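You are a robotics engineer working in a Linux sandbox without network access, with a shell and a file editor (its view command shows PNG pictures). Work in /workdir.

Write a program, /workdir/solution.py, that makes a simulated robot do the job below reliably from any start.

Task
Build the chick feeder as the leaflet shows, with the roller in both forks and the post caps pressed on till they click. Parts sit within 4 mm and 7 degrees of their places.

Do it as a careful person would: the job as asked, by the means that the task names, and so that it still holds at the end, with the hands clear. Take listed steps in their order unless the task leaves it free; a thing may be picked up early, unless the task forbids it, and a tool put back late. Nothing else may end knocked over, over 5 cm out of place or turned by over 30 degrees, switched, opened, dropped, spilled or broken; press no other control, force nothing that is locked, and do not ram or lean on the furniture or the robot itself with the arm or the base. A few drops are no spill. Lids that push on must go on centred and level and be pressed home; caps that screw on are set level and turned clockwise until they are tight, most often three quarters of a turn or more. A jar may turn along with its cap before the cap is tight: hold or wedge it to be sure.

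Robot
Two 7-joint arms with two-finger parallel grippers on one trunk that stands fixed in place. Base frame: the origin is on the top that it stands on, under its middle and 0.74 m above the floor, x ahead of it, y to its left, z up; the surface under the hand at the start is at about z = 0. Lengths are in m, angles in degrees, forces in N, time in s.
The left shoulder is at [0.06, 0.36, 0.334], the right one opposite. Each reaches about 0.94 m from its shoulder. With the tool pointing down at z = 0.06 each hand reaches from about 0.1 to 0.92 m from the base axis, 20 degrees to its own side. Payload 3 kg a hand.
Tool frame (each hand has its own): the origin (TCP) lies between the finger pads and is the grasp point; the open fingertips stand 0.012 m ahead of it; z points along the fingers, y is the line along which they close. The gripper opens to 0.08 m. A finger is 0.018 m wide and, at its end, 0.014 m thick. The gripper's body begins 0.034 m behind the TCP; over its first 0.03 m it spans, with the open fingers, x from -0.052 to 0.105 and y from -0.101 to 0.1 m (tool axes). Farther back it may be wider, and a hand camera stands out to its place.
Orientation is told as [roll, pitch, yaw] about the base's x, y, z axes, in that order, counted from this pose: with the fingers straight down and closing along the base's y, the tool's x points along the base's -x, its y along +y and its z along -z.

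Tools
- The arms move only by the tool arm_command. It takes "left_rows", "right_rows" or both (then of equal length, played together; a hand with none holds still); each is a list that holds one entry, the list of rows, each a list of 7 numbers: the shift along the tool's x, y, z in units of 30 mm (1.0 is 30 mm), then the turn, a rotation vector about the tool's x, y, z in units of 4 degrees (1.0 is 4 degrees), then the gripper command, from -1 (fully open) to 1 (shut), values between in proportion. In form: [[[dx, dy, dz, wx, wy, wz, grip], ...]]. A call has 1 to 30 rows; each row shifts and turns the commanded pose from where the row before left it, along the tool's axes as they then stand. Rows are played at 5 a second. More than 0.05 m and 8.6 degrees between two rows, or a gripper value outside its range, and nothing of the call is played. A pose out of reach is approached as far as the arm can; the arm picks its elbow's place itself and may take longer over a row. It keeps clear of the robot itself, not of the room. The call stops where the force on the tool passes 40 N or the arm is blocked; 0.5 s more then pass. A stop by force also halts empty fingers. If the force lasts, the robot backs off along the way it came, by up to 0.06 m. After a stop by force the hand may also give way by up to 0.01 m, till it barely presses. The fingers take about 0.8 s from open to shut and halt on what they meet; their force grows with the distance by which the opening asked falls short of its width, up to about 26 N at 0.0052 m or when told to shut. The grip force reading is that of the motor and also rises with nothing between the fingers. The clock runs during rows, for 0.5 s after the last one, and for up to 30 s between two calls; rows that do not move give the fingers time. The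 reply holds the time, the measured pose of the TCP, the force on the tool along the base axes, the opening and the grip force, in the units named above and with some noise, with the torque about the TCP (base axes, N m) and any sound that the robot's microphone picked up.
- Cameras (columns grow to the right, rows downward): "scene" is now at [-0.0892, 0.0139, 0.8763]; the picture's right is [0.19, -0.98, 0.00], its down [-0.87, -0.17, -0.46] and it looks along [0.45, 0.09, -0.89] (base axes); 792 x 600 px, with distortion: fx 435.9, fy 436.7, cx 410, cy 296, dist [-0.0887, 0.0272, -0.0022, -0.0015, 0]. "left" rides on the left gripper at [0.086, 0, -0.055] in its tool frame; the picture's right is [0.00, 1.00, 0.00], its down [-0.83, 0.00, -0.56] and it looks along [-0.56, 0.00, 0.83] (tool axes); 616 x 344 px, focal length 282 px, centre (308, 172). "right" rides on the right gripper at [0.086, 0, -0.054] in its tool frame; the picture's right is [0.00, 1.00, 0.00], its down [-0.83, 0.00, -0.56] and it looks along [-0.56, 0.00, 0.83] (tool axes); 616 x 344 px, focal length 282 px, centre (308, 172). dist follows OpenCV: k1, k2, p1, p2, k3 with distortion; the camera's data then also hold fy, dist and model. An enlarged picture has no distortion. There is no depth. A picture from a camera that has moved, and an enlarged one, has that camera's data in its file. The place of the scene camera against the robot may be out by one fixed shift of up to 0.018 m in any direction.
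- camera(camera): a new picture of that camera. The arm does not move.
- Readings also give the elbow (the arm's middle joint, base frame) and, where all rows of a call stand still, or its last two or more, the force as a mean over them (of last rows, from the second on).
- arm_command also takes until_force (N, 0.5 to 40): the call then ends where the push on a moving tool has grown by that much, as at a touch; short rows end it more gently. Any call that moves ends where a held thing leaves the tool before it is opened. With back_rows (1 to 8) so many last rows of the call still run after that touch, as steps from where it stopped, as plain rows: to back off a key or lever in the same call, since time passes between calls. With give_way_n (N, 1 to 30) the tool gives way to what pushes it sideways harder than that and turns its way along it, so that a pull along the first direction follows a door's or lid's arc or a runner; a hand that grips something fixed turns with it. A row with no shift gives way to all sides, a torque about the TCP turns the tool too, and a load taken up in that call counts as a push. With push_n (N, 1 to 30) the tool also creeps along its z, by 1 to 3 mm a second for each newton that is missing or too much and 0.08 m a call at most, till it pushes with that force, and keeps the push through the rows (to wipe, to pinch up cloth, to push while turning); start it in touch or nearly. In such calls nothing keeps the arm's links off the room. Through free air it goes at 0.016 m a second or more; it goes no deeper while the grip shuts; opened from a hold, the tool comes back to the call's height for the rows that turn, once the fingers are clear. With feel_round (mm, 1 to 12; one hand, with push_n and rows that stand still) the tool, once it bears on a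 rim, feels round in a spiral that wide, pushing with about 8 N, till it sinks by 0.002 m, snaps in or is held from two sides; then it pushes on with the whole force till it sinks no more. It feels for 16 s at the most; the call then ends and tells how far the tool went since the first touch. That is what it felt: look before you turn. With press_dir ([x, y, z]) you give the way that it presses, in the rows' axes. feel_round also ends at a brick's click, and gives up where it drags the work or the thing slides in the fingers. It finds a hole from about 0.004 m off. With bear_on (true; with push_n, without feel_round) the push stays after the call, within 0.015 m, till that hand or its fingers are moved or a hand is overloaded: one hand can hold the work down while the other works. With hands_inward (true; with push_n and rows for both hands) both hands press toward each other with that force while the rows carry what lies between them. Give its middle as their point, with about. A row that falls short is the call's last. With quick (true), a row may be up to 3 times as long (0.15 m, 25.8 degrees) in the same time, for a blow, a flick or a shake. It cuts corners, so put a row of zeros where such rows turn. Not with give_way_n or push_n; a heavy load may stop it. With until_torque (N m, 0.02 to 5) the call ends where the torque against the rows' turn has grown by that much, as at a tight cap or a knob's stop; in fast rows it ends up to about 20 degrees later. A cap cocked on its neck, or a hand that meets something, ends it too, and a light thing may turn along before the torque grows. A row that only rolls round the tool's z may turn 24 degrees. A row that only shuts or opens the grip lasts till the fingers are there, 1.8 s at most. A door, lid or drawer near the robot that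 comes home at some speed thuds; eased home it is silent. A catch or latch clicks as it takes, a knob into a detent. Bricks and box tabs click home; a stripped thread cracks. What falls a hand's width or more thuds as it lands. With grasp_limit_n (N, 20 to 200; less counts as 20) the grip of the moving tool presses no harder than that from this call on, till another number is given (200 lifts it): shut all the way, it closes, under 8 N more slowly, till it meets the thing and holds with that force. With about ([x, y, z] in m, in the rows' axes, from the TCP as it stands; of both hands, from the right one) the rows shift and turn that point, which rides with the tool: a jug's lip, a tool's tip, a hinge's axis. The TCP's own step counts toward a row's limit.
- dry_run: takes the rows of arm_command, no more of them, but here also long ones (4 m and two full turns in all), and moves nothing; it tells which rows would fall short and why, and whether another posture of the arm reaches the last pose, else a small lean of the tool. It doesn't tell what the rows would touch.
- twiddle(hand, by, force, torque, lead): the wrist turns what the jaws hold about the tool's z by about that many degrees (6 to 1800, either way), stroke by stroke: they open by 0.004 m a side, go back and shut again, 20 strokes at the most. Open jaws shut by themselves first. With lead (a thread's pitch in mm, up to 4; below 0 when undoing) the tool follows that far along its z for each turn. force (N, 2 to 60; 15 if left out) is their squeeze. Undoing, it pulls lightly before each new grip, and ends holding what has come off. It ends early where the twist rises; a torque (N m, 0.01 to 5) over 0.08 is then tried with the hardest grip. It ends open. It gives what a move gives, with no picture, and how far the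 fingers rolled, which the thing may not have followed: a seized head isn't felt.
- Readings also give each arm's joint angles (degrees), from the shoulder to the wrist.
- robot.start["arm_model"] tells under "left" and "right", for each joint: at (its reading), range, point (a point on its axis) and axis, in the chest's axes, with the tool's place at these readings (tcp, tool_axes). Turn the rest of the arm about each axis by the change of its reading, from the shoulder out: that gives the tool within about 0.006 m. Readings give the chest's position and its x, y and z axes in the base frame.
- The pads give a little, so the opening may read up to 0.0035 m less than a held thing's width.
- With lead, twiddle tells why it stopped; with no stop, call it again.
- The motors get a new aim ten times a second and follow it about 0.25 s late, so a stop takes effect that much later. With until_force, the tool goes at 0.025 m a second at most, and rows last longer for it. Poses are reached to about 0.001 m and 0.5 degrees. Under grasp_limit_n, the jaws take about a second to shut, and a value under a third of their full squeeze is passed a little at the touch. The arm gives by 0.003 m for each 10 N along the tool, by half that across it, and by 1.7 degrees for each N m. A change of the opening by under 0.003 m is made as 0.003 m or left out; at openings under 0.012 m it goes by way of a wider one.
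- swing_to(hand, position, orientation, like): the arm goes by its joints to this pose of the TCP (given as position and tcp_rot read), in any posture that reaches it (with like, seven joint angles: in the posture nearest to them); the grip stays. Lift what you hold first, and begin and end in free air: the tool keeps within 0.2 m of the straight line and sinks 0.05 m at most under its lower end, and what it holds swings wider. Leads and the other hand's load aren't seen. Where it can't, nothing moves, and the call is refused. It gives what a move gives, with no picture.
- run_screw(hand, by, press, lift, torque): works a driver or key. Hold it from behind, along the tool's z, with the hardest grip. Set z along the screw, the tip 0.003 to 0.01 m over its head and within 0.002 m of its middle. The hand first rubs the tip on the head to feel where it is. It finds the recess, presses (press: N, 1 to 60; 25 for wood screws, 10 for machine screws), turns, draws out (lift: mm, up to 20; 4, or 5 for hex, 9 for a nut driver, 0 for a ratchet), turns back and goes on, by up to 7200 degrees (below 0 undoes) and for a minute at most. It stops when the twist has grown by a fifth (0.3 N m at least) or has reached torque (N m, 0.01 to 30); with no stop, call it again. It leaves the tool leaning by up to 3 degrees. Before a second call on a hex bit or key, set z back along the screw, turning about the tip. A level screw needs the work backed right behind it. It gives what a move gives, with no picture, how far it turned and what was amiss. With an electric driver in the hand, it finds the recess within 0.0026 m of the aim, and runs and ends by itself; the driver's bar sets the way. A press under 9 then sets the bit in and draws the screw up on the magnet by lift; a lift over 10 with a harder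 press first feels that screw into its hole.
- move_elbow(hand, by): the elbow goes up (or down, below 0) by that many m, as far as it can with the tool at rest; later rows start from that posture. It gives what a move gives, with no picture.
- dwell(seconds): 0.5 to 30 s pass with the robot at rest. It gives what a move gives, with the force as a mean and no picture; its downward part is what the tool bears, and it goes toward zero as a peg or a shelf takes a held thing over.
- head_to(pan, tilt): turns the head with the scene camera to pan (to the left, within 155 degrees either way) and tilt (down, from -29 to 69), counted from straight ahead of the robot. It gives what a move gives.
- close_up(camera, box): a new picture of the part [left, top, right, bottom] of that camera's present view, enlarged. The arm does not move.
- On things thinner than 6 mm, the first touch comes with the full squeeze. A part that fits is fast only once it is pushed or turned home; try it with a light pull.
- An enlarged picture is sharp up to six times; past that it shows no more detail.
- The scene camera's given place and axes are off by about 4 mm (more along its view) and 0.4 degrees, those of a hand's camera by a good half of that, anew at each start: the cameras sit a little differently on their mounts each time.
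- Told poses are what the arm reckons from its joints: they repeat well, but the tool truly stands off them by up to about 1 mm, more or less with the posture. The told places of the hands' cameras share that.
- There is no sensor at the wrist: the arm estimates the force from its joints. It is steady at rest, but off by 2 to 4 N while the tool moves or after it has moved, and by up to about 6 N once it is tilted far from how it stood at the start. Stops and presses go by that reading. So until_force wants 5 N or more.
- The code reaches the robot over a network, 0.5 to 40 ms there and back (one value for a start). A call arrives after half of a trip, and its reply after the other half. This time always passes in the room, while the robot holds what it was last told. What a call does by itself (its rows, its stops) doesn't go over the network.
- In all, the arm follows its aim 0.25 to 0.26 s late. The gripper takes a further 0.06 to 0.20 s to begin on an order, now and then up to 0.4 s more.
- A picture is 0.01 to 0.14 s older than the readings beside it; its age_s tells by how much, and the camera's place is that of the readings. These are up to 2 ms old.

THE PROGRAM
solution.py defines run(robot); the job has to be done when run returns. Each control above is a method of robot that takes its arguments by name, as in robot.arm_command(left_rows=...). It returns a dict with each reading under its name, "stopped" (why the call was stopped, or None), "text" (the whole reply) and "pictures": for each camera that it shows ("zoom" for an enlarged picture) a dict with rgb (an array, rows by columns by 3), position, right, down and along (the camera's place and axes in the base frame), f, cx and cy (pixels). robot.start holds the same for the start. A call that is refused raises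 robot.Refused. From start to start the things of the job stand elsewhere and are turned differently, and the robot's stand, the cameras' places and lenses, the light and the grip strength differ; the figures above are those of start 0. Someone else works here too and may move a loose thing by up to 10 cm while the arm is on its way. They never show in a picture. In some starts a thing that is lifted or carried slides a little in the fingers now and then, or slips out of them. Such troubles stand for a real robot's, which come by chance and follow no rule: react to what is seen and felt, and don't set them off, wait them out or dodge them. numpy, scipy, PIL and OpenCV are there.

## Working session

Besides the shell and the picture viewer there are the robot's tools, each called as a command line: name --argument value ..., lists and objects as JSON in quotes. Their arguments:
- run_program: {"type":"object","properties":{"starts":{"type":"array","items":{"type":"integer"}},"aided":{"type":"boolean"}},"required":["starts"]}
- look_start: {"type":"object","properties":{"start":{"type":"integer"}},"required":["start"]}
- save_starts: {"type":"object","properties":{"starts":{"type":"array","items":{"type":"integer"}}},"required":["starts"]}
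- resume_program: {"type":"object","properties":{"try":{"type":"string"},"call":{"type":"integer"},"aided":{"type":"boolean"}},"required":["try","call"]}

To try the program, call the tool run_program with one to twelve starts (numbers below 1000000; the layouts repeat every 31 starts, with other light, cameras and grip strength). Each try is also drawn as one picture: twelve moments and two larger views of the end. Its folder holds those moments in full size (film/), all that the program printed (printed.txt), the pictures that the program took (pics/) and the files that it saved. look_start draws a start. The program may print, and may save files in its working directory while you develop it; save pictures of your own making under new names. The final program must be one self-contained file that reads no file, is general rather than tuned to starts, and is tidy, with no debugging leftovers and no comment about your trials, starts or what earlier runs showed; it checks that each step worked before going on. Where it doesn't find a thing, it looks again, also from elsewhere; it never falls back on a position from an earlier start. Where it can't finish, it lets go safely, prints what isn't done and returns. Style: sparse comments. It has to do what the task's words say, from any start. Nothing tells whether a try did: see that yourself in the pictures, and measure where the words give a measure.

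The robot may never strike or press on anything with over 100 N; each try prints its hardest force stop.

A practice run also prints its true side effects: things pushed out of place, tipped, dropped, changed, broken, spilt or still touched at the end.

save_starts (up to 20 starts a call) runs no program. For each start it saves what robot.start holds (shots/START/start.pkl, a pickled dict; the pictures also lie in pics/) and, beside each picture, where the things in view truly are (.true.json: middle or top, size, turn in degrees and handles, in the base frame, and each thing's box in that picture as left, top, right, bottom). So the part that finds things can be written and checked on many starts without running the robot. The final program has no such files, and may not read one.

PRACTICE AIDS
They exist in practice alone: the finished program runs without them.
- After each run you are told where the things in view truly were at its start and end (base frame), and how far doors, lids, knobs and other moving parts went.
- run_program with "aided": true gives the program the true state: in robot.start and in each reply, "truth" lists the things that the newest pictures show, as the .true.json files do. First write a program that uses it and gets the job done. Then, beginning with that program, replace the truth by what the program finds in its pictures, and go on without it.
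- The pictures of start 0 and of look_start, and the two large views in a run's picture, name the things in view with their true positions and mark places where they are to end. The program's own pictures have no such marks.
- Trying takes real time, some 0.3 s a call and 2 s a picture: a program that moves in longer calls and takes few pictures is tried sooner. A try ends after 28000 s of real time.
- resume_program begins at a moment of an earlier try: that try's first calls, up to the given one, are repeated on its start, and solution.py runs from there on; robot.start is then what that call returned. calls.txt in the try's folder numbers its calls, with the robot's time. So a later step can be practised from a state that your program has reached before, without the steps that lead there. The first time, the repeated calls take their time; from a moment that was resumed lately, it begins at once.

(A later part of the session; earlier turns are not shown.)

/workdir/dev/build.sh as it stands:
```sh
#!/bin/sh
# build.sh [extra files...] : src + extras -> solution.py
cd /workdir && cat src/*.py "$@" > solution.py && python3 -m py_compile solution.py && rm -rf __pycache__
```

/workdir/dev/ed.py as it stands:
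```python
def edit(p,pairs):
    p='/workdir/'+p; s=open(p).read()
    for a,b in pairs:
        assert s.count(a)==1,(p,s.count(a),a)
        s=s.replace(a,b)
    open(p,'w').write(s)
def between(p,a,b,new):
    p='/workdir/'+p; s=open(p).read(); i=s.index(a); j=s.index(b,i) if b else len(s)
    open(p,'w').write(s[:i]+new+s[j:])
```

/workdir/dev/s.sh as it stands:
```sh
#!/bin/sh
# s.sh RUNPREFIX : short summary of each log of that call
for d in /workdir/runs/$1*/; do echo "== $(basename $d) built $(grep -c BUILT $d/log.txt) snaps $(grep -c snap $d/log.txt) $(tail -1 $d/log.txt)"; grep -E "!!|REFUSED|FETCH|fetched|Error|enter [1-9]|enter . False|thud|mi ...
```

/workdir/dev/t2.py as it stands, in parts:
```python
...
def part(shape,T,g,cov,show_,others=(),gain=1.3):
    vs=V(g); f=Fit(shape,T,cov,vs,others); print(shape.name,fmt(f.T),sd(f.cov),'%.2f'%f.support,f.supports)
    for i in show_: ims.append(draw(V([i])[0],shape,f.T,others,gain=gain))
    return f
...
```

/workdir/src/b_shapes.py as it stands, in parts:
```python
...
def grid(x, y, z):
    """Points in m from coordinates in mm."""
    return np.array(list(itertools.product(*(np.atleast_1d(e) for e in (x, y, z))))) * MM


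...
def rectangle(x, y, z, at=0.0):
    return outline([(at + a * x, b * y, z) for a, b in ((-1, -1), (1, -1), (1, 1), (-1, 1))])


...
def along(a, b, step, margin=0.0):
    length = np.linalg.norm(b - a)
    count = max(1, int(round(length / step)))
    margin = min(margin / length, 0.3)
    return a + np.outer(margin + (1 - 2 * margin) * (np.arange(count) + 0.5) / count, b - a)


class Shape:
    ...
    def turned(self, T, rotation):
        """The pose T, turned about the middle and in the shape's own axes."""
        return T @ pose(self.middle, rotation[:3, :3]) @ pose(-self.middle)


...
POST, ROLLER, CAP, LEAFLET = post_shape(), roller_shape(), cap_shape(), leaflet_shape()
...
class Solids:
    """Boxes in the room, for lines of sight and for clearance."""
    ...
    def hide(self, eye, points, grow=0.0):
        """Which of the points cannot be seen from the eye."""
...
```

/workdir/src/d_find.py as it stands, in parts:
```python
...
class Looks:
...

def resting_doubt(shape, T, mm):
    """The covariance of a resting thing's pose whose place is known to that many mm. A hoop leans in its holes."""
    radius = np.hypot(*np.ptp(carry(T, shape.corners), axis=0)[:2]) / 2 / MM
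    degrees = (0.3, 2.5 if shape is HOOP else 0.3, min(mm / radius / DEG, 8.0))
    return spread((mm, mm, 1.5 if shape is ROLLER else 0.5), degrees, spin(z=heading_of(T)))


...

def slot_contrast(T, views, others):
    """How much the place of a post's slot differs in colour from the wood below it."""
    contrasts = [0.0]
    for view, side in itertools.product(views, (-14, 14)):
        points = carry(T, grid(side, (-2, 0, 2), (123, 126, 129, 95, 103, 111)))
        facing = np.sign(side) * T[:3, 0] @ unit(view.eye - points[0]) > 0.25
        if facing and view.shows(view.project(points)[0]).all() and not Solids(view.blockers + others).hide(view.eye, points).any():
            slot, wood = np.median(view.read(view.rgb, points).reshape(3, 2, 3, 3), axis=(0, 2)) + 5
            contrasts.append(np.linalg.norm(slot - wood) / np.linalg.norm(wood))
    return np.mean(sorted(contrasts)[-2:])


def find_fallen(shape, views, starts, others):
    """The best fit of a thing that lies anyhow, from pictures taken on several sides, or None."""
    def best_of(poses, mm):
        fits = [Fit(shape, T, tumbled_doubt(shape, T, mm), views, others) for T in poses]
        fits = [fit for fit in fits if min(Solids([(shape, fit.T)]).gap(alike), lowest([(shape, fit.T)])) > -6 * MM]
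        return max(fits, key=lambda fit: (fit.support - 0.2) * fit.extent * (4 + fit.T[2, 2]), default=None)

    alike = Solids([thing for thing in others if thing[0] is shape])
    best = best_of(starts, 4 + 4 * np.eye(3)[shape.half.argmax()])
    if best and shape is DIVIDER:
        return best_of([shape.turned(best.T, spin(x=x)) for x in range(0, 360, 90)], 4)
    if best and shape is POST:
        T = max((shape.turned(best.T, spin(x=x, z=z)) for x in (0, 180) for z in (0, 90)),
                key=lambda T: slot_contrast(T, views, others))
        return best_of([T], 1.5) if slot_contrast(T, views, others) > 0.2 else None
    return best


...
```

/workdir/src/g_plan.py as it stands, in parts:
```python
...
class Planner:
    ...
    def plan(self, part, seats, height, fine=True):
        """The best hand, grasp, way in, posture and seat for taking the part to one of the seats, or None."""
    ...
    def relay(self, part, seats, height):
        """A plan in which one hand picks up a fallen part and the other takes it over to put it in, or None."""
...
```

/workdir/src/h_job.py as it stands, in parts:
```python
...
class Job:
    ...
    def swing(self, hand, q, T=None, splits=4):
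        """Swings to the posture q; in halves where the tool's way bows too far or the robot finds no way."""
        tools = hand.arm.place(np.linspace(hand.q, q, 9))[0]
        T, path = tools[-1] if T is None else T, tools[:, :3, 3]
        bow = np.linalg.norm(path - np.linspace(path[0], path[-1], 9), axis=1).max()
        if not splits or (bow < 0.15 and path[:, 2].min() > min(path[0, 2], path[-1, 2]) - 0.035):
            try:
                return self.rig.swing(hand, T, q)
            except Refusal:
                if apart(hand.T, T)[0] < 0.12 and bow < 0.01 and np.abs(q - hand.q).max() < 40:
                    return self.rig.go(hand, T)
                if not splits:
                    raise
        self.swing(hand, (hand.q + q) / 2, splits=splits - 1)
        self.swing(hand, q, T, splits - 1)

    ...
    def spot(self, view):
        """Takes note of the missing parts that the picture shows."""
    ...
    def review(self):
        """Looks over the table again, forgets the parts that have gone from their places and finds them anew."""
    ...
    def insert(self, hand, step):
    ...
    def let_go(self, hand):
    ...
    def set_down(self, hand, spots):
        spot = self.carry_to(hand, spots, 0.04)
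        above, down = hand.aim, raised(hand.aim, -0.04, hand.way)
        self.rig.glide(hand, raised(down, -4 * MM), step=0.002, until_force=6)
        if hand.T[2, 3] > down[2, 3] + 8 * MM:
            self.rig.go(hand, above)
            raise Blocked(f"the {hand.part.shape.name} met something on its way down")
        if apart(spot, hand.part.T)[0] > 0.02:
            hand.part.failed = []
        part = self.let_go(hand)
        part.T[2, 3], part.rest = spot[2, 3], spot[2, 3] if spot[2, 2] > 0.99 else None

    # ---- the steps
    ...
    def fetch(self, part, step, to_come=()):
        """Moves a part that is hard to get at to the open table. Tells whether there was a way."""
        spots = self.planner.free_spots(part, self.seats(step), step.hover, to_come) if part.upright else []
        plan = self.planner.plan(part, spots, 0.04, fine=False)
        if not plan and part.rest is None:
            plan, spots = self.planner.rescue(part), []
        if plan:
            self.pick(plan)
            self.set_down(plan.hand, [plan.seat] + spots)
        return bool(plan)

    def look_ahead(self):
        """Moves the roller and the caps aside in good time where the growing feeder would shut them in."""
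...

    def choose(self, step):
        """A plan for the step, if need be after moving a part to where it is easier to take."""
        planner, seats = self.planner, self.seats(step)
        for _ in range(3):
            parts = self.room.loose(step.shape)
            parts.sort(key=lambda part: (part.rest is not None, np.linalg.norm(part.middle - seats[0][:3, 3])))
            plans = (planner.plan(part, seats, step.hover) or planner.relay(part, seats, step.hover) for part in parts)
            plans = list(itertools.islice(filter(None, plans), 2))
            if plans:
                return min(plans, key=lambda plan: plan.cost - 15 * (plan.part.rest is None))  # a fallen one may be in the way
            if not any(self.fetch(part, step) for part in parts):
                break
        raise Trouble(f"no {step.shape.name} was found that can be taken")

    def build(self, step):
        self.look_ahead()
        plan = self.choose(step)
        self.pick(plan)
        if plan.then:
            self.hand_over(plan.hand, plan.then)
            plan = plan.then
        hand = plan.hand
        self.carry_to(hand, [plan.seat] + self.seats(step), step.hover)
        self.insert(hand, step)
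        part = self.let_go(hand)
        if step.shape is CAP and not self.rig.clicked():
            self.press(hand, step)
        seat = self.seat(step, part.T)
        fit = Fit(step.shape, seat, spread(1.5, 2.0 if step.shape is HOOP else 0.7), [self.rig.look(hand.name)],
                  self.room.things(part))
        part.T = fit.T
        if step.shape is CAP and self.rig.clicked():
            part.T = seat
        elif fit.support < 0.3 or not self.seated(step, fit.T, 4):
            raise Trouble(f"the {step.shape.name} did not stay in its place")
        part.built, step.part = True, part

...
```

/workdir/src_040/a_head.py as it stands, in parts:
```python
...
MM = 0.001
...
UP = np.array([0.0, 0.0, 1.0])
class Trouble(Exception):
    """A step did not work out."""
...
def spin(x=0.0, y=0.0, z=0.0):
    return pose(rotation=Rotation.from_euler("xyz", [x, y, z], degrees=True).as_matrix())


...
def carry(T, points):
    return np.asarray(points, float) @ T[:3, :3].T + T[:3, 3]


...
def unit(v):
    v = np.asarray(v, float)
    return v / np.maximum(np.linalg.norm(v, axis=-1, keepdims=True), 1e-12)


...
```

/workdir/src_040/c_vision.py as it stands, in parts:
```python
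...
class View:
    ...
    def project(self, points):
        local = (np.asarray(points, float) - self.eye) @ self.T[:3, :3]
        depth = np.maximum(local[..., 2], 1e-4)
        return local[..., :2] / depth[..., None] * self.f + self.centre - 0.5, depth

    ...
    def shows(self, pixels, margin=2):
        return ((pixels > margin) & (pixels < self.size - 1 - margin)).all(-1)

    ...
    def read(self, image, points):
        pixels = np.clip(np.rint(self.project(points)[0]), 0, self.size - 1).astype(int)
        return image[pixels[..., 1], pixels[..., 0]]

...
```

```bash
cd /workdir && cat dev/ed.py && cp -r src src_043 && python3 - <<'E'
import sys; sys.path.insert(0,'dev')
from ed import *
between('src/d_find.py','def slot_contrast(','def find_fallen(','''def contrasts(shape, T, views, others):
    """How much the shape's opening differs in colour from the stuff beside it, in the pictures that face it."""
    found = []
    for view, (outward, inside, beside) in itertools.product(views, OPENINGS[shape]):
        points = carry(T, np.vstack([inside, beside]))
        facing = T[:3, :3] @ outward @ unit(view.eye - points[0]) > 0.25
        if facing and view.shows(view.project(points)[0]).all() and not Solids(view.blockers + others).hide(view.eye, points).any():
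            hollow, solid = np.median(view.read(view.rgb, points).reshape(2, -1, 3), axis=1) + 5
            found.append(np.linalg.norm(hollow - solid) / np.linalg.norm(solid))
    return sorted(found)


''')
edit('src/d_find.py',[('''        T = max((shape.turned(best.T, spin(x=x, z=z)) for x in (0, 180) for z in (0, 90)),
                key=lambda T: slot_contrast(T, views, others))
        return best_of([T], 1.5) if slot_contrast(T, views, others) > 0.2 else None
''','''        poses = [shape.turned(best.T, spin(x=x, z=z)) for x in (0, 180) for z in (0, 90)]
        scores = [sum(contrasts(shape, T, views, others)[-2:]) for T in poses]
        return best_of([poses[np.argmax(scores)]], 1.5) if max(scores) > 0.4 else None
    if best and shape is CAP:
        poses = [best.T, shape.turned(best.T, spin(x=180))]
        scores = [sum(np.array(contrasts(shape, T, views, others)) - 0.25) for T in poses]
        return best_of([poses[np.argmax(scores)]], 1.5) if np.ptp(scores) > 0.12 else None
'''),
('''

def resting_doubt(''','''OPENINGS = {  # the way that an opening faces, points in it and points beside it
    POST: [((s, 0, 0), grid(14 * s, (-2, 0, 2), (123, 126, 129)), grid(14 * s, (-2, 0, 2), (95, 103, 111))) for s in (-1, 1)],
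    CAP: [(-UP, *(np.vstack([along(a, b, r * MM / 2) for a, b in rectangle(r, r, -0.5)]) for r in (11.5, 15.2)))],
}


def resting_doubt(''')])
edit('src/h_job.py',[('''        if not splits or (bow < 0.15 and path[:, 2].min() > min(path[0, 2], path[-1, 2]) - 0.035):''',
'''        sag = min(path[0, 2], path[-1, 2]) - path[:, 2].min()
        if not splits or (bow < 0.15 and sag < 0.035 and np.abs(q - hand.q).max() < 130):'''),
('''"""Swings to the posture q; in halves where the tool's way bows too far or the robot finds no way."""''','''"""Swings to the posture q; in halves where the way is long or bowed, or the robot finds none."""'''),
('''        part = self.let_go(hand)
        part.T[2, 3], part.rest = spot[2, 3], spot[2, 3] if spot[2, 2] > 0.99 else None
''','''        sure, part = hand.part.rest is not None and spot[2, 2] > 0.99, self.let_go(hand)
        part.T[2, 3], part.rest = spot[2, 3], spot[2, 3] if sure else None
'''),
('''            self.set_down(plan.hand, [plan.seat] + spots)
''','''            self.set_down(plan.hand, [plan.seat] + spots)
            if part.rest is None:
                self.review()
''')])
between('src/h_job.py','    def choose(','    def build(','''    def choose(self, step):
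        """A plan for the step, if need be after moving a part to where it is easier to take."""
        planner, seats = self.planner, self.seats(step)
        for _ in range(4):
            loose = sorted(self.room.loose(step.shape), key=lambda part: np.linalg.norm(part.middle - seats[0][:3, 3]))
            for fallen in (True, False):  # a fallen part may be in the way
                parts = [part for part in loose if (part.rest is None) == fallen]
                plans = (planner.plan(part, seats, step.hover) or planner.relay(part, seats, step.hover) for part in parts)
                plans = list(itertools.islice(filter(None, plans), 2))
                if plans:
                    return min(plans, key=lambda plan: plan.cost)
                if any(self.fetch(part, step) for part in parts):
                    break
            else:
                break
        raise Trouble(f"no {step.shape.name} was found that can be taken")

''')
E
grep -n "slot_contrast" src/*.py dev/*.py; dev/build.sh; cd dev; SH=cap NOPLAN=1 python3 t52.py 039_start108 041_start114 043_start113 043_start114 043_start115 043_start118 043_start119 043_start120
```

```text
def edit(p,pairs):
    p='/workdir/'+p; s=open(p).read()
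    for a,b in pairs:
        assert s.count(a)==1,(p,s.count(a),a)
        s=s.replace(a,b)
    open(p,'w').write(s)
def between(p,a,b,new):
    p='/workdir/'+p; s=open(p).read(); i=s.index(a); j=s.index(b,i) if b else len(s)
    open(p,'w').write(s[:i]+new+s[j:])
dev/t65.py:14:        print(r,len(views),err(c,f.T),'%.2f'%f.support,[round(float(slot_contrast(v,views,others)),2) for v in V])Traceback (most recent call last):
  File "/workdir/dev/t52.py", line 10, in <module>
    f=find_fallen(shape,views,[c['last'],*rolled_over(shape,sc[-1][0])],others); print(run,shape.name,['%.2f %.0f'%(s,np.linalg.norm(carry(T,shape.middle)-c['truth']['centre'])*1000) for T,s in sc],'%.2f'%f.support,np.round(f.supports,2),err(c,f.T),'%.1fs'%(time.time()-t))
                                                                                                                                                                                                             ^^^^^^^^^
AttributeError: 'NoneType' object has no attribute 'support'
```

```bash
cd /workdir/dev && python3 - <<'E'
s=open('t52.py').read()
s=s.replace("others); print(run,shape.name,[","others)\n        if not f: print(run,shape.name,'None'); continue\n        print(run,shape.name,[")
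open('t52.py','w').write(s)
E
SH=cap python3 t52.py 039_start108 041_start114 043_start113 043_start114 043_start115 043_start118 043_start119 043_start120; SH=post NOPLAN=1 python3 t52.py 043_start113 043_start114 043_start115 043_start118 043_start119 043_start120
```

```text
039_start108 cap None
041_start114 cap ['0.96 1', '0.89 2', '0.89 1'] 0.74 [0.68 0.78 0.77 0.72] err [ 0.2  0.6 -0.5] tilt 91/90 2.8s
     None None 7.4s
043_start113 cap None
043_start114 cap ['0.97 22', '0.92 1', '0.91 1'] 0.67 [0.69 0.59 0.69 0.7 ] err [-0.1 -0.5 -0.4] tilt 178/180 2.7s
     right 3.2 [0. 0. 4.] [180.   0.   0.] left 0.1 [ 0.  0. 15.] [ 0. -0. 90.] 8.3s
043_start115 cap ['0.88 5', '0.86 1', '0.86 1'] 0.70 [0.67 0.79 0.59 0.74] err [ 0.6 -0.1  0.3] tilt 1/0 2.6s
     right 0.4 [ 0.  0. 15.] [ 0. -0. 90.] None 0.3s
043_start118 cap None
043_start119 cap ['0.97 7', '0.90 5', '0.86 3'] 0.43 [0.62 0.43 0.47 0.22] err [-3.1  0.4  5.7] tilt 38/0 2.8s
     None None 4.5s
043_start120 cap ['0.90 6', '0.89 4', '0.88 3'] 0.71 [0.78 0.72 0.61 0.72] err [ 0.5 -0.5 -0. ] tilt 178/180 2.6s
     left 4.4 [0. 0. 4.] [180.   0.   0.] right 0.5 [ 0.  0. 15.] [ 0. -0. 90.] 6.8s
043_start113 post None
043_start113 post ['0.76 3', '0.69 3', '0.76 3'] 0.69 [0.76 0.84 0.52 0.68] err [ 0.2 -0.3 -1. ] tilt 100/100 3.5s
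043_start114 post None
043_start115 post ['0.55 8', '0.31 3', '0.41 3'] 0.76 [0.74 0.89 0.66 0.81] err [-0.1 -0.7 -0.7] tilt 90/90 3.6s
043_start118 post None
043_start119 post ['0.67 5', '0.66 3', '0.69 2'] 0.64 [0.56 0.7  0.6  0.7 ] err [-0.3  0.   0.7] tilt 90/90 3.7s
043_start120 post ['0.75 307', '0.67 55', '0.63 4'] 0.66 [0.69 0.77 0.68 0.59] err [-0.4 -0.3 -0.6] tilt 0/0 3.5s
```

```bash
cd /workdir && dev/build.sh dev/dbg.py && python3 -c "import ast;ast.parse(open('solution.py').read())"
```

```text
(no output)
```

run_program --starts '[121,122,123,124,125,126,127,128,129,130,131,132]' --aided true

```text
start 121: the program ran to its end; ended at 770 s after 602 calls; force stops 0; side effects: none; picture: runs/044_start121/film.png
truly, at the start (base frame, m): feed trough middle [0.148, 0.171, 0.02], turned -152.0 degrees; wire hoop middle [0.415, -0.15, 0.052], turned -90.0 degrees; wire hoop middle [0.415, -0.194, 0.052], turned -90.0 degrees; wire hoop middle [0.415, -0.238, 0.052], turned -90.0 degrees; wire hoop middle [0.415, -0.282, 0.052], turned -90.0 degrees; wire hoop middle [0.415, -0.326, 0.052], turned -90.0 degrees; trough divider middle [0.28, -0.15, 0.033], turned -90.0 degrees; forked post middle [0.375, 0.48, 0.076], turned -90.0 degrees; trough divider middle [0.28, -0.2, 0.033], turned -90.0 degrees; forked post middle [0.375, 0.405, 0.076], turned -90.0 degrees; guard roller middle [0.34, 0.335, 0.017], turned 0.0 degrees; post cap middle [0.275, -0.273, 0.009], turned 1.0 degrees; post cap middle [0.165, -0.258, 0.009], turned 98.0 degrees; leaflet middle [0.638, 0.005, 0.133], turned -98.0 degrees; feeder base middle [0.385, 0.09, 0.019], turned -90.0 degrees
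truly, at the end (base frame, m): feed trough middle [0.384, 0.09, 0.051], turned -90.0 degrees; wire hoop middle [0.385, 0.092, 0.064], turned -90.0 degrees; wire hoop middle [0.385, -0.006, 0.064], turned -90.0 degrees; wire hoop middle [0.386, 0.044, 0.064], turned -90.0 degrees; wire hoop middle [0.385, 0.14, 0.064], turned -90.0 degrees; wire hoop middle [0.385, 0.186, 0.064], turned -90.0 degrees; trough divider middle [0.384, 0.066, 0.063], turned -90.0 degrees; forked post middle [0.385, -0.053, 0.087], turned 90.0 degrees; trough divider middle [0.385, 0.115, 0.063], turned 90.0 degrees; forked post middle [0.385, 0.233, 0.087], turned -90.0 degrees; guard roller middle [0.385, 0.091, 0.136], turned -90.0 degrees; post cap middle [0.385, -0.053, 0.16], turned -1.0 degrees; post cap middle [0.385, 0.233, 0.16], turned 90.0 degrees
The feeder is built.

start 122: the program ran to its end; ended at 543 s after 463 calls; force stops 0; side effects: none; picture: runs/044_start122/film.png
truly, at the start (base frame, m): feed trough middle [0.17, 0.158, 0.02], turned -147.0 degrees; wire hoop middle [0.415, -0.15, 0.052], turned -90.0 degrees; wire hoop middle [0.415, -0.194, 0.052], turned -90.0 degrees; wire hoop middle [0.415, -0.238, 0.052], turned -90.0 degrees; wire hoop middle [0.415, -0.282, 0.052], turned -90.0 degrees; wire hoop middle [0.415, -0.326, 0.052], turned -90.0 degrees; trough divider middle [0.28, -0.15, 0.033], turned -90.0 degrees; forked post middle [0.375, 0.48, 0.076], turned -90.0 degrees; trough divider middle [0.28, -0.2, 0.033], turned -90.0 degrees; forked post middle [0.375, 0.405, 0.076], turned -90.0 degrees; guard roller middle [0.287, 0.465, 0.013], turned -95.0 degrees; post cap middle [0.264, -0.277, 0.009], turned -87.0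 degrees; post cap middle [0.276, -0.433, 0.009], turned 47.0 degrees; leaflet middle [0.66, 0.016, 0.133], turned -87.0 degrees; feeder base middle [0.385, 0.09, 0.019], turned -90.0 degrees
truly, at the end (base frame, m): feed trough middle [0.385, 0.09, 0.051], turned -90.0 degrees; wire hoop middle [0.385, -0.006, 0.064], turned -90.0 degrees; wire hoop middle [0.385, 0.04, 0.064], turned -90.0 degrees; wire hoop middle [0.385, 0.09, 0.064], turned -90.0 degrees; wire hoop middle [0.386, 0.14, 0.064], turned -90.0 degrees; wire hoop middle [0.386, 0.185, 0.064], turned -90.0 degrees; trough divider middle [0.385, 0.065, 0.063], turned -90.0 degrees; forked post middle [0.385, -0.053, 0.087], turned 90.0 degrees; trough divider middle [0.385, 0.113, 0.063], turned -91.0 degrees; forked post middle [0.385, 0.233, 0.087], turned -89.0 degrees; guard roller middle [0.385, 0.09, 0.136], turned 90.0 degrees; post cap middle [0.385, -0.053, 0.16], turned -90.0 degrees; post cap middle [0.385, 0.233, 0.16], turned 2.0 degrees
The feeder is built.

start 123: the program ran to its end; ended at 562 s after 468 calls; force stops 0; side effects: none; picture: runs/044_start123/film.png
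truly, at the start (base frame, m): feed trough middle [0.158, -0.103, 0.02], turned 74.0 degrees; wire hoop middle [0.415, -0.349, 0.052], turned -90.0 degrees; wire hoop middle [0.415, -0.393, 0.052], turned -90.0 degrees; wire hoop middle [0.415, -0.437, 0.052], turned -90.0 degrees; wire hoop middle [0.415, -0.481, 0.052], turned -90.0 degrees; wire hoop middle [0.415, -0.525, 0.052], turned -90.0 degrees; trough divider middle [0.28, -0.35, 0.033], turned -90.0 degrees; forked post middle [0.375, 0.28, 0.076], turned -90.0 degrees; trough divider middle [0.28, -0.4, 0.033], turned -90.0 degrees; forked post middle [0.375, 0.205, 0.076], turned -90.0 degrees; guard roller middle [0.297, 0.27, 0.013], turned -94.0 degrees; post cap middle [0.229, -0.263, 0.009], turned 12.0 degrees; leaflet middle [0.588, -0.188, 0.133], turned -90.0 degrees; feeder base middle [0.385, -0.11, 0.019], turned -90.0 degrees
truly, at the end (base frame, m): feed trough middle [0.385, -0.11, 0.051], turned 90.0 degrees; wire hoop middle [0.385, -0.207, 0.064], turned -90.0 degrees; wire hoop middle [0.386, -0.014, 0.064], turned -90.0 degrees; wire hoop middle [0.386, -0.157, 0.064], turned -90.0 degrees; wire hoop middle [0.386, -0.11, 0.064], turned -90.0 degrees; wire hoop middle [0.386, -0.062, 0.064], turned -90.0 degrees; trough divider middle [0.385, -0.135, 0.063], turned -90.0 degrees; forked post middle [0.385, 0.033, 0.087], turned -90.0 degrees; trough divider middle [0.386, -0.087, 0.063], turned -90.0 degrees; forked post middle [0.385, -0.253, 0.087], turned -90.0 degrees; guard roller middle [0.386, -0.108, 0.136], turned -90.0 degrees; post cap middle [0.385, -0.254, 0.16], turned -90.0 degrees; post cap middle [0.385, 0.033, 0.16], turned 90.0 degrees
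The feeder is built.

start 124: the program ran to its end; ended at 530 s after 436 calls; force stops 0; side effects: none; picture: runs/044_start124/film.png
truly, at the start (base frame, m): feed trough middle [0.217, 0.078, 0.02], turned 73.0 degrees; wire hoop middle [0.415, -0.15, 0.052], turned -90.0 degrees; wire hoop middle [0.415, -0.194, 0.052], turned -90.0 degrees; wire hoop middle [0.415, -0.238, 0.052], turned -90.0 degrees; wire hoop middle [0.415, -0.282, 0.052], turned -90.0 degrees; wire hoop middle [0.415, -0.326, 0.052], turned -90.0 degrees; trough divider middle [0.28, -0.15, 0.033], turned -90.0 degrees; forked post middle [0.375, 0.48, 0.076], turned -90.0 degrees; trough divider middle [0.28, -0.2, 0.033], turned -90.0 degrees; forked post middle [0.375, 0.405, 0.076], turned -90.0 degrees; guard roller middle [0.34, 0.335, 0.017], turned 0.0 degrees; post cap middle [0.511, -0.026, 0.009], turned -123.0 degrees; post cap middle [0.275, -0.345, 0.009], turned -86.0 degrees; leaflet middle [0.667, 0.109, 0.133], turned -85.0 degrees; feeder base middle [0.385, 0.09, 0.019], turned -90.0 degrees
truly, at the end (base frame, m): feed trough middle [0.385, 0.089, 0.051], turned 90.0 degrees; wire hoop middle [0.385, 0.041, 0.064], turned -90.0 degrees; wire hoop middle [0.385, -0.005, 0.064], turned -90.0 degrees; wire hoop middle [0.386, 0.09, 0.064], turned -90.0 degrees; wire hoop middle [0.386, 0.137, 0.064], turned -90.0 degrees; wire hoop middle [0.385, 0.187, 0.064], turned -90.0 degrees; trough divider middle [0.384, 0.065, 0.063], turned -90.0 degrees; forked post middle [0.385, -0.054, 0.087], turned 90.0 degrees; trough divider middle [0.385, 0.113, 0.063], turned -90.0 degrees; forked post middle [0.386, 0.233, 0.087], turned -90.0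 degrees; guard roller middle [0.386, 0.089, 0.136], turned -90.0 degrees; post cap middle [0.386, 0.233, 0.16], turned -89.0 degrees; post cap middle [0.385, -0.054, 0.16], turned -90.0 degrees
The feeder is built.

start 125: the program ran to its end; ended at 614 s after 523 calls; force stops 0; side effects: none; picture: runs/044_start125/film.png
truly, at the start (base frame, m): feed trough middle [0.185, 0.154, 0.02], turned -118.0 degrees; wire hoop middle [0.415, -0.15, 0.052], turned -90.0 degrees; wire hoop middle [0.415, -0.194, 0.052], turned -90.0 degrees; wire hoop middle [0.415, -0.238, 0.052], turned -90.0 degrees; wire hoop middle [0.415, -0.282, 0.052], turned -90.0 degrees; wire hoop middle [0.415, -0.326, 0.052], turned -90.0 degrees; trough divider middle [0.28, -0.15, 0.033], turned -90.0 degrees; forked post middle [0.375, 0.48, 0.076], turned -90.0 degrees; trough divider middle [0.28, -0.2, 0.033], turned -90.0 degrees; forked post middle [0.375, 0.405, 0.076], turned -90.0 degrees; guard roller middle [0.34, 0.335, 0.017], turned 0.0 degrees; post cap middle [0.521, -0.1, 0.009], turned 137.0 degrees; post cap middle [0.182, -0.265, 0.009], turned -135.0 degrees; leaflet middle [0.671, 0.098, 0.133], turned -90.0 degrees; feeder base middle [0.385, 0.09, 0.019], turned -90.0 degrees
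truly, at the end (base frame, m): feed trough middle [0.385, 0.09, 0.051], turned 90.0 degrees; wire hoop middle [0.385, 0.044, 0.064], turned -90.0 degrees; wire hoop middle [0.385, -0.006, 0.064], turned -90.0 degrees; wire hoop middle [0.385, 0.09, 0.064], turned -90.0 degrees; wire hoop middle [0.385, 0.138, 0.064], turned -90.0 degrees; wire hoop middle [0.385, 0.185, 0.064], turned -90.0 degrees; trough divider middle [0.385, 0.066, 0.063], turned -89.0 degrees; forked post middle [0.385, -0.053, 0.087], turned 90.0 degrees; trough divider middle [0.386, 0.114, 0.063], turned -90.0 degrees; forked post middle [0.385, 0.233, 0.087], turned -90.0 degrees; guard roller middle [0.385, 0.091, 0.136], turned -90.0 degrees; post cap middle [0.385, -0.052, 0.16], turned -179.0 degrees; post cap middle [0.385, 0.233, 0.16], turned -179.0 degrees
The feeder is built.

start 126: the program ran to its end; ended at 543 s after 462 calls; force stops 0; side effects: none; picture: runs/044_start126/film.png
truly, at the start (base frame, m): feed trough middle [0.205, 0.041, 0.02], turned -70.0 degrees; wire hoop middle [0.415, -0.25, 0.052], turned -90.0 degrees; wire hoop middle [0.415, -0.294, 0.052], turned -90.0 degrees; wire hoop middle [0.415, -0.338, 0.052], turned -90.0 degrees; wire hoop middle [0.415, -0.382, 0.052], turned -90.0 degrees; wire hoop middle [0.415, -0.426, 0.052], turned -90.0 degrees; trough divider middle [0.28, -0.25, 0.033], turned -90.0 degrees; forked post middle [0.375, 0.38, 0.076], turned -90.0 degrees; trough divider middle [0.28, -0.3, 0.033], turned -90.0 degrees; forked post middle [0.375, 0.305, 0.076], turned -90.0 degrees; guard roller middle [0.285, 0.372, 0.013], turned 90.0 degrees; post cap middle [0.524, -0.202, 0.009], turned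 -119.0 degrees; post cap middle [0.224, -0.161, 0.009], turned -144.0 degrees; leaflet middle [0.639, 0.067, 0.133], turned -96.0 degrees; feeder base middle [0.385, -0.01, 0.019], turned -90.0 degrees
truly, at the end (base frame, m): feed trough middle [0.385, -0.01, 0.051], turned -90.0 degrees; wire hoop middle [0.385, -0.106, 0.064], turned -90.0 degrees; wire hoop middle [0.386, -0.06, 0.064], turned -90.0 degrees; wire hoop middle [0.385, -0.01, 0.064], turned -90.0 degrees; wire hoop middle [0.385, 0.086, 0.064], turned -90.0 degrees; wire hoop middle [0.385, 0.038, 0.064], turned -91.0 degrees; trough divider middle [0.385, -0.034, 0.063], turned -90.0 degrees; forked post middle [0.385, 0.133, 0.087], turned -90.0 degrees; trough divider middle [0.385, 0.014, 0.063], turned -90.0 degrees; forked post middle [0.385, -0.152, 0.087], turned -90.0 degrees; guard roller middle [0.386, -0.009, 0.136], turned 90.0 degrees; post cap middle [0.385, 0.133, 0.16], turned -90.0 degrees; post cap middle [0.385, -0.151, 0.16], turned -90.0 degrees
The feeder is built.

start 127: the program ran to its end; ended at 570 s after 487 calls; force stops 0; side effects: none; picture: runs/044_start127/film.png
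truly, at the start (base frame, m): feed trough middle [0.117, -0.047, 0.02], turned -100.0 degrees; wire hoop middle [0.365, -0.299, 0.052], turned -90.0 degrees; wire hoop middle [0.365, -0.343, 0.052], turned -90.0 degrees; wire hoop middle [0.365, -0.387, 0.052], turned -90.0 degrees; wire hoop middle [0.365, -0.431, 0.052], turned -90.0 degrees; wire hoop middle [0.365, -0.475, 0.052], turned -90.0 degrees; trough divider middle [0.23, -0.3, 0.033], turned -90.0 degrees; forked post middle [0.325, 0.33, 0.076], turned -90.0 degrees; trough divider middle [0.23, -0.35, 0.033], turned -90.0 degrees; forked post middle [0.325, 0.255, 0.076], turned -90.0 degrees; guard roller middle [0.2, 0.185, 0.017], turned -174.0 degrees; post cap middle [0.032, -0.153, 0.009], turned 172.0 degrees; post cap middle [0.474, -0.249, 0.009], turned 128.0 degrees; leaflet middle [0.615, -0.127, 0.133], turned -90.0 degrees
truly, at the end (base frame, m): feed trough middle [0.335, -0.061, 0.051], turned -90.0 degrees; wire hoop middle [0.335, -0.156, 0.064], turned -90.0 degrees; wire hoop middle [0.335, -0.108, 0.064], turned -90.0 degrees; wire hoop middle [0.336, -0.012, 0.064], turned -90.0 degrees; wire hoop middle [0.336, -0.06, 0.064], turned -90.0 degrees; wire hoop middle [0.335, 0.036, 0.064], turned -91.0 degrees; trough divider middle [0.335, -0.085, 0.063], turned -90.0 degrees; forked post middle [0.335, 0.083, 0.087], turned -90.0 degrees; trough divider middle [0.336, -0.037, 0.063], turned -90.0 degrees; forked post middle [0.336, -0.203, 0.087], turned -90.0 degrees; guard roller middle [0.336, -0.061, 0.136], turned 90.0 degrees; post cap middle [0.335, 0.082, 0.16], turned 0.0 degrees; post cap middle [0.336, -0.203, 0.16], turned 90.0 degrees
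The feeder is built.

start 128: the program ran to its end; ended at 582 s after 489 calls; force stops 0; side effects: none; picture: runs/044_start128/film.png
truly, at the start (base frame, m): feed trough middle [0.121, -0.02, 0.02], turned 75.0 degrees; wire hoop middle [0.415, -0.249, 0.052], turned -90.0 degrees; wire hoop middle [0.415, -0.293, 0.052], turned -90.0 degrees; wire hoop middle [0.415, -0.337, 0.052], turned -90.0 degrees; wire hoop middle [0.415, -0.381, 0.052], turned -90.0 degrees; wire hoop middle [0.415, -0.425, 0.052], turned -90.0 degrees; trough divider middle [0.28, -0.25, 0.033], turned -90.0 degrees; forked post middle [0.375, 0.38, 0.076], turned -90.0 degrees; trough divider middle [0.28, -0.3, 0.033], turned -90.0 degrees; forked post middle [0.375, 0.305, 0.076], turned -90.0 degrees; guard roller middle [0.34, 0.235, 0.017], turned 0.0 degrees; post cap middle [0.485, -0.083, 0.009], turned 107.0 degrees; leaflet middle [0.633, -0.034, 0.133], turned -90.0 degrees; feeder base middle [0.385, -0.01, 0.019], turned -90.0 degrees
truly, at the end (base frame, m): feed trough middle [0.386, -0.009, 0.051], turned 90.0 degrees; wire hoop middle [0.385, -0.107, 0.064], turned -90.0 degrees; wire hoop middle [0.386, -0.059, 0.064], turned -90.0 degrees; wire hoop middle [0.385, -0.01, 0.064], turned -90.0 degrees; wire hoop middle [0.385, 0.086, 0.064], turned -90.0 degrees; wire hoop middle [0.385, 0.038, 0.064], turned -90.0 degrees; trough divider middle [0.386, -0.034, 0.063], turned -90.0 degrees; forked post middle [0.385, 0.134, 0.087], turned -90.0 degrees; trough divider middle [0.385, 0.014, 0.063], turned -90.0 degrees; forked post middle [0.385, -0.153, 0.087], turned -90.0 degrees; guard roller middle [0.386, -0.008, 0.136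], turned -90.0 degrees; post cap middle [0.385, -0.153, 0.16], turned 90.0 degrees; post cap middle [0.385, 0.134, 0.16], turned -90.0 degrees
The feeder is built.

start 129: the program ran to its end; ended at 644 s after 555 calls; force stops 0; side effects: none; picture: runs/044_start129/film.png
truly, at the start (base frame, m): feed trough middle [0.136, 0.05, 0.02], turned -66.0 degrees; wire hoop middle [0.365, -0.25, 0.052], turned -90.0 degrees; wire hoop middle [0.365, -0.294, 0.052], turned -90.0 degrees; wire hoop middle [0.365, -0.338, 0.052], turned -90.0 degrees; wire hoop middle [0.365, -0.382, 0.052], turned -90.0 degrees; wire hoop middle [0.365, -0.426, 0.052], turned -90.0 degrees; trough divider middle [0.23, -0.25, 0.033], turned -90.0 degrees; forked post middle [0.325, 0.38, 0.076], turned -90.0 degrees; trough divider middle [0.23, -0.3, 0.033], turned -90.0 degrees; forked post middle [0.325, 0.305, 0.076], turned -90.0 degrees; guard roller middle [0.29, 0.235, 0.017], turned 0.0 degrees; post cap middle [0.198, -0.386, 0.009], turned -67.0 degrees; post cap middle [0.173, -0.188, 0.009], turned -108.0 degrees; leaflet middle [0.555, -0.045, 0.133], turned -83.0 degrees; feeder base middle [0.335, -0.01, 0.019], turned -90.0 degrees
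truly, at the end (base frame, m): feed trough middle [0.335, -0.01, 0.051], turned -90.0 degrees; wire hoop middle [0.335, -0.106, 0.064], turned -90.0 degrees; wire hoop middle [0.336, -0.058, 0.064], turned -90.0 degrees; wire hoop middle [0.335, -0.01, 0.064], turned -90.0 degrees; wire hoop middle [0.334, 0.086, 0.064], turned -90.0 degrees; wire hoop middle [0.335, 0.037, 0.064], turned -90.0 degrees; trough divider middle [0.336, -0.034, 0.063], turned -90.0 degrees; forked post middle [0.335, 0.133, 0.087], turned -90.0 degrees; trough divider middle [0.336, 0.014, 0.063], turned -90.0 degrees; forked post middle [0.335, -0.153, 0.087], turned -90.0 degrees; guard roller middle [0.335, -0.009, 0.136], turned -90.0 degrees; post cap middle [0.335, 0.133, 0.16], turned -90.0 degrees; post cap middle [0.335, -0.153, 0.16], turned -90.0 degrees
The feeder is built.

start 130: the program ran to its end; ended at 653 s after 534 calls; force stops 0; side effects: none; picture: runs/044_start130/film.png
truly, at the start (base frame, m): feed trough middle [0.165, -0.14, 0.02], turned -104.0 degrees; wire hoop middle [0.415, -0.449, 0.052], turned -90.0 degrees; wire hoop middle [0.415, -0.493, 0.052], turned -90.0 degrees; wire hoop middle [0.415, -0.537, 0.052], turned -90.0 degrees; wire hoop middle [0.415, -0.581, 0.052], turned -90.0 degrees; wire hoop middle [0.415, -0.625, 0.052], turned -90.0 degrees; trough divider middle [0.28, -0.45, 0.033], turned -90.0 degrees; forked post middle [0.375, 0.18, 0.076], turned -90.0 degrees; trough divider middle [0.28, -0.5, 0.033], turned -90.0 degrees; forked post middle [0.375, 0.105, 0.076], turned -90.0 degrees; guard roller middle [0.34, 0.035, 0.017], turned 0.0 degrees; post cap middle [0.225, -0.343, 0.009],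 turned -175.0 degrees; leaflet middle [0.638, -0.244, 0.133], turned -82.0 degrees; feeder base middle [0.385, -0.21, 0.019], turned -90.0 degrees
truly, at the end (base frame, m): feed trough middle [0.385, -0.21, 0.051], turned -90.0 degrees; wire hoop middle [0.385, -0.306, 0.064], turned -90.0 degrees; wire hoop middle [0.385, -0.259, 0.064], turned -90.0 degrees; wire hoop middle [0.385, -0.21, 0.064], turned -90.0 degrees; wire hoop middle [0.385, -0.162, 0.064], turned -90.0 degrees; wire hoop middle [0.385, -0.114, 0.064], turned -90.0 degrees; trough divider middle [0.385, -0.185, 0.063], turned -90.0 degrees; forked post middle [0.385, -0.067, 0.087], turned -90.0 degrees; trough divider middle [0.385, -0.234, 0.063], turned -90.0 degrees; forked post middle [0.385, -0.354, 0.087], turned -90.0 degrees; guard roller middle [0.385, -0.213, 0.136], turned -90.0 degrees; post cap middle [0.385, -0.066, 0.16], turned 180.0 degrees; post cap middle [0.385, -0.355, 0.16], turned -90.0 degrees
The feeder is built.

start 131: the program ran to its end; ended at 517 s after 445 calls; force stops 0; side effects: none; picture: runs/044_start131/film.png
truly, at the start (base frame, m): feed trough middle [0.178, 0.058, 0.02], turned 122.0 degrees; wire hoop middle [0.415, -0.1, 0.052], turned -90.0 degrees; wire hoop middle [0.415, -0.144, 0.052], turned -90.0 degrees; wire hoop middle [0.415, -0.188, 0.052], turned -90.0 degrees; wire hoop middle [0.415, -0.232, 0.052], turned -90.0 degrees; wire hoop middle [0.415, -0.276, 0.052], turned -90.0 degrees; trough divider middle [0.28, -0.1, 0.033], turned -90.0 degrees; forked post middle [0.375, 0.53, 0.076], turned -90.0 degrees; trough divider middle [0.28, -0.15, 0.033], turned -90.0 degrees; forked post middle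 [0.375, 0.455, 0.076], turned -90.0 degrees; guard roller middle [0.34, 0.385, 0.017], turned 0.0 degrees; post cap middle [0.37, -0.315, 0.009], turned 107.0 degrees; post cap middle [0.198, -0.213, 0.009], turned 4.0 degrees; leaflet middle [0.596, 0.062, 0.133], turned -86.0 degrees; feeder base middle [0.385, 0.14, 0.019], turned -90.0 degrees
truly, at the end (base frame, m): feed trough middle [0.385, 0.139, 0.051], turned 90.0 degrees; wire hoop middle [0.385, 0.14, 0.064], turned -90.0 degrees; wire hoop middle [0.385, 0.044, 0.064], turned -90.0 degrees; wire hoop middle [0.385, 0.091, 0.064], turned -90.0 degrees; wire hoop middle [0.386, 0.188, 0.064], turned -90.0 degrees; wire hoop middle [0.385, 0.236, 0.064], turned -90.0 degrees; trough divider middle [0.385, 0.115, 0.063], turned -90.0 degrees; forked post middle [0.385, -0.003, 0.087], turned 90.0 degrees; trough divider middle [0.384, 0.163, 0.063], turned -90.0 degrees; forked post middle [0.385, 0.283, 0.087], turned -90.0 degrees; guard roller middle [0.385, 0.141, 0.136], turned -90.0 degrees; post cap middle [0.385, -0.003, 0.16], turned 90.0 degrees; post cap middle [0.385, 0.283, 0.16], turned 1.0 degrees
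The feeder is built.

start 132: the program ran to its end; ended at 1284 s after 864 calls; force stops 3, the hardest at 40 N; side effects: none; picture: runs/044_start132/film.png
truly, at the start (base frame, m): feed trough middle [0.187, 0.125, 0.02], turned -119.0 degrees; wire hoop middle [0.415, -0.15, 0.052], turned -90.0 degrees; wire hoop middle [0.415, -0.194, 0.052], turned -90.0 degrees; wire hoop middle [0.415, -0.238, 0.052], turned -90.0 degrees; wire hoop middle [0.415, -0.282, 0.052], turned -90.0 degrees; wire hoop middle [0.415, -0.326, 0.052], turned -90.0 degrees; trough divider middle [0.28, -0.15, 0.033], turned -90.0 degrees; forked post middle [0.375, 0.48, 0.076], turned -90.0 degrees; trough divider middle [0.28, -0.2, 0.033], turned -90.0 degrees; forked post middle [0.375, 0.405, 0.076], turned -90.0 degrees; guard roller middle [0.525, 0.197, 0.013], turned -82.0 degrees; post cap middle [0.62, -0.265, 0.009], turned 53.0 degrees; post cap middle [0.263, -0.417, 0.009], turned 110.0 degrees; leaflet middle [0.676, 0.087, 0.133], turned -90.0 degrees; feeder base middle [0.385, 0.09, 0.019], turned -90.0 degrees
truly, at the end (base frame, m): feed trough middle [0.384, 0.089, 0.051], turned -90.0 degrees; wire hoop middle [0.386, -0.006, 0.064], turned -90.0 degrees; wire hoop middle [0.385, 0.042, 0.064], turned -90.0 degrees; wire hoop middle [0.385, 0.089, 0.064], turned -90.0 degrees; wire hoop middle [0.385, 0.136, 0.064], turned -90.0 degrees; wire hoop middle [0.384, 0.186, 0.064], turned -90.0 degrees; trough divider middle [0.384, 0.064, 0.063], turned 91.0 degrees; forked post middle [0.386, -0.054, 0.087], turned 90.0 degrees; trough divider middle [0.384, 0.112, 0.063], turned -90.0 degrees; forked post middle [0.384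, 0.233, 0.087], turned -90.0 degrees; guard roller middle [0.385, 0.089, 0.136], turned 90.0 degrees; post cap middle [0.386, -0.054, 0.16], turned 91.0 degrees; post cap middle [0.384, 0.233, 0.16], turned 1.0 degrees
The feeder is built.
```

```bash
cd /workdir; cp -r src src_044; N=14 dev/s.sh 044
```

```text
== 044_start121 built 13 snaps 2 END t=770 calls 602 real 792 cpu 74
 !! Trouble the divider cannot be made out in the fingers
      7 !! Blocked the divider met something on its way down
 #178 t=273 swing l {} [151.9 -122.1 146.1] F [1.5, 0.4, 0.2] w 0.0 stopped (left hand): the held thing left th
 !! Dropped the divider slipped out of the fingers
 #189 REFUSED swing_to {'hand': 'left', 'position': [0.07345686790719728, -0.0941529718045608, 0.25019169005426
 !! Refusal the left arm cannot swing there: it found no way there; nothing moved
 #191 REFUSED swing_to {'hand': 'left', 'position': [0.07345686790719728, -0.0941529718045608, 0.25019169005426
 !! Refusal the left arm cannot swing there: it found no way there; nothing moved
 #193 REFUSED swing_to {'hand': 'left', 'position': [0.07345686790719728, -0.0941529718045608, 0.25019169005426
 !! Refusal the left arm cannot swing there: it found no way there; nothing moved
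 enter 1 True -6.2
== 044_start122 built 13 snaps 2 END t=543 calls 463 real 633 cpu 52
== 044_start123 built 13 snaps 2 END t=562 calls 468 real 640 cpu 63
 FETCH cap [90.7 -508.5 0.0][0.0 0.0 -32.7]
 #50 REFUSED swing_to {'hand': 'right', 'position': [0.2482515074997516, -0.6966985549894762, 0.067638033715185
 !! Refusal the right arm cannot swing there: it found no way there; nothing moved
 #52 REFUSED swing_to {'hand': 'right', 'position': [0.2482515074997516, -0.6966985549894762, 0.067638033715185
 !! Refusal the right arm cannot swing there: it found no way there; nothing moved
 fetched True [309.9 -639.8 0.0][0.1 -0.2 -32.9]
== 044_start124 built 13 snaps 2 END t=530 calls 436 real 613 cpu 48
== 044_start125 built 13 snaps 2 END t=614 calls 523 real 674 cpu 59
 !! Dropped the trough slipped out of the fingers
 #57 REFUSED swing_to {'hand': 'right', 'position': [0.08980112943222036, 0.09279751714444895, 0.24314988772129
 !! Refusal the right arm cannot swing there: it found no way there; nothing moved
 #59 REFUSED swing_to {'hand': 'right', 'position': [0.08980112943222036, 0.09279751714444895, 0.24314988772129
 !! Refusal the right arm cannot swing there: it found no way there; nothing moved
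 #61 REFUSED swing_to {'hand': 'right', 'position': [0.08980112943222036, 0.09279751714444895, 0.24314988772129
 !! Refusal the right arm cannot swing there: it found no way there; nothing moved
== 044_start126 built 13 snaps 2 END t=543 calls 462 real 628 cpu 47
== 044_start127 built 13 snaps 2 END t=570 calls 487 real 667 cpu 49
 enter 0 False -1.9
 enter 1 True -5.6
 #461 REFUSED swing_to {'hand': 'left', 'position': [0.032675681803550155, -0.1536460864616576, 0.1019204813213
 !! Refusal the left arm cannot swing there: it found no way there; nothing moved
== 044_start128 built 13 snaps 2 END t=582 calls 489 real 656 cpu 56
 FETCH cap [485.3 -83.1 0.0][0.0 0.0 -162.8]
 fetched True [590.0 -440.1 0.0][-0.0 -0.1 107.3]
 #460 REFUSED swing_to {'hand': 'right', 'position': [0.5574969396507711, -0.28880774452040736, 0.2740257423949
 !! Refusal the right arm cannot swing there: it found no way there; nothing moved
 #461 REFUSED swing_to {'hand': 'right', 'position': [0.5039238271870162, -0.417470536590947, 0.177319288665046
 !! Refusal the right arm cannot swing there: it found no way there; nothing moved
== 044_start129 built 13 snaps 2 END t=644 calls 555 real 705 cpu 57
 enter 0 False -1.6
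 enter 1 True -4.9
      3 !! Trouble the hand does not get to the cap
== 044_start130 built 13 snaps 2 END t=653 calls 534 real 764 cpu 79
 FETCH cap [89.9 -561.2 0.0][0.0 0.0 -146.5]
 #53 REFUSED swing_to {'hand': 'right', 'position': [0.37063319224353597, -0.7251021865641003, 0.11629358689227
 !! Refusal the right arm cannot swing there: it found no way there; nothing moved
 fetched True [589.8 -599.6 0.0][-0.0 -0.1 -56.5]
 !! Trouble the cap cannot be reached
 !! Refusal the left hand fell short by 13 mm
 !! Refusal the left hand fell short by 20 mm
== 044_start131 built 13 snaps 2 END t=517 calls 445 real 589 cpu 47
== 044_start132 built 13 snaps 2 END t=1284 calls 864 real 1465 cpu 302
 FETCH roller [525.2 197.5 15.0][0.0 0.0 -82.3]
 !! Dropped the roller slipped out of the fingers
 FETCH roller [525.8 200.3 13.7][-0.0 0.1 -81.5]
 fetched True [591.6 480.6 13.0][0.1 -0.2 -81.3]
      2 !! Dropped the divider slipped out of the fingers
 FETCH divider [169.8 -155.0 2.5][70.2 -90.0 0.0]
 fetched True [168.9 -182.4 2.5][147.1 -89.7 163.0]
      2 !! Trouble the divider was not gripped well
 FETCH divider [131.7 -137.4 2.5][50.8 90.0 0.0]
 fetched True [172.7 -142.5 2.5][-126.1 89.8 93.0]
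 !! Trouble the divider was not gripped well
 FETCH divider [128.1 -177.6 2.5][-140.9 -90.0 0.0]
 fetched True [168.5 -182.8 2.5][-120.6 -89.9 69.4]
 enter 1 True -5.9
```

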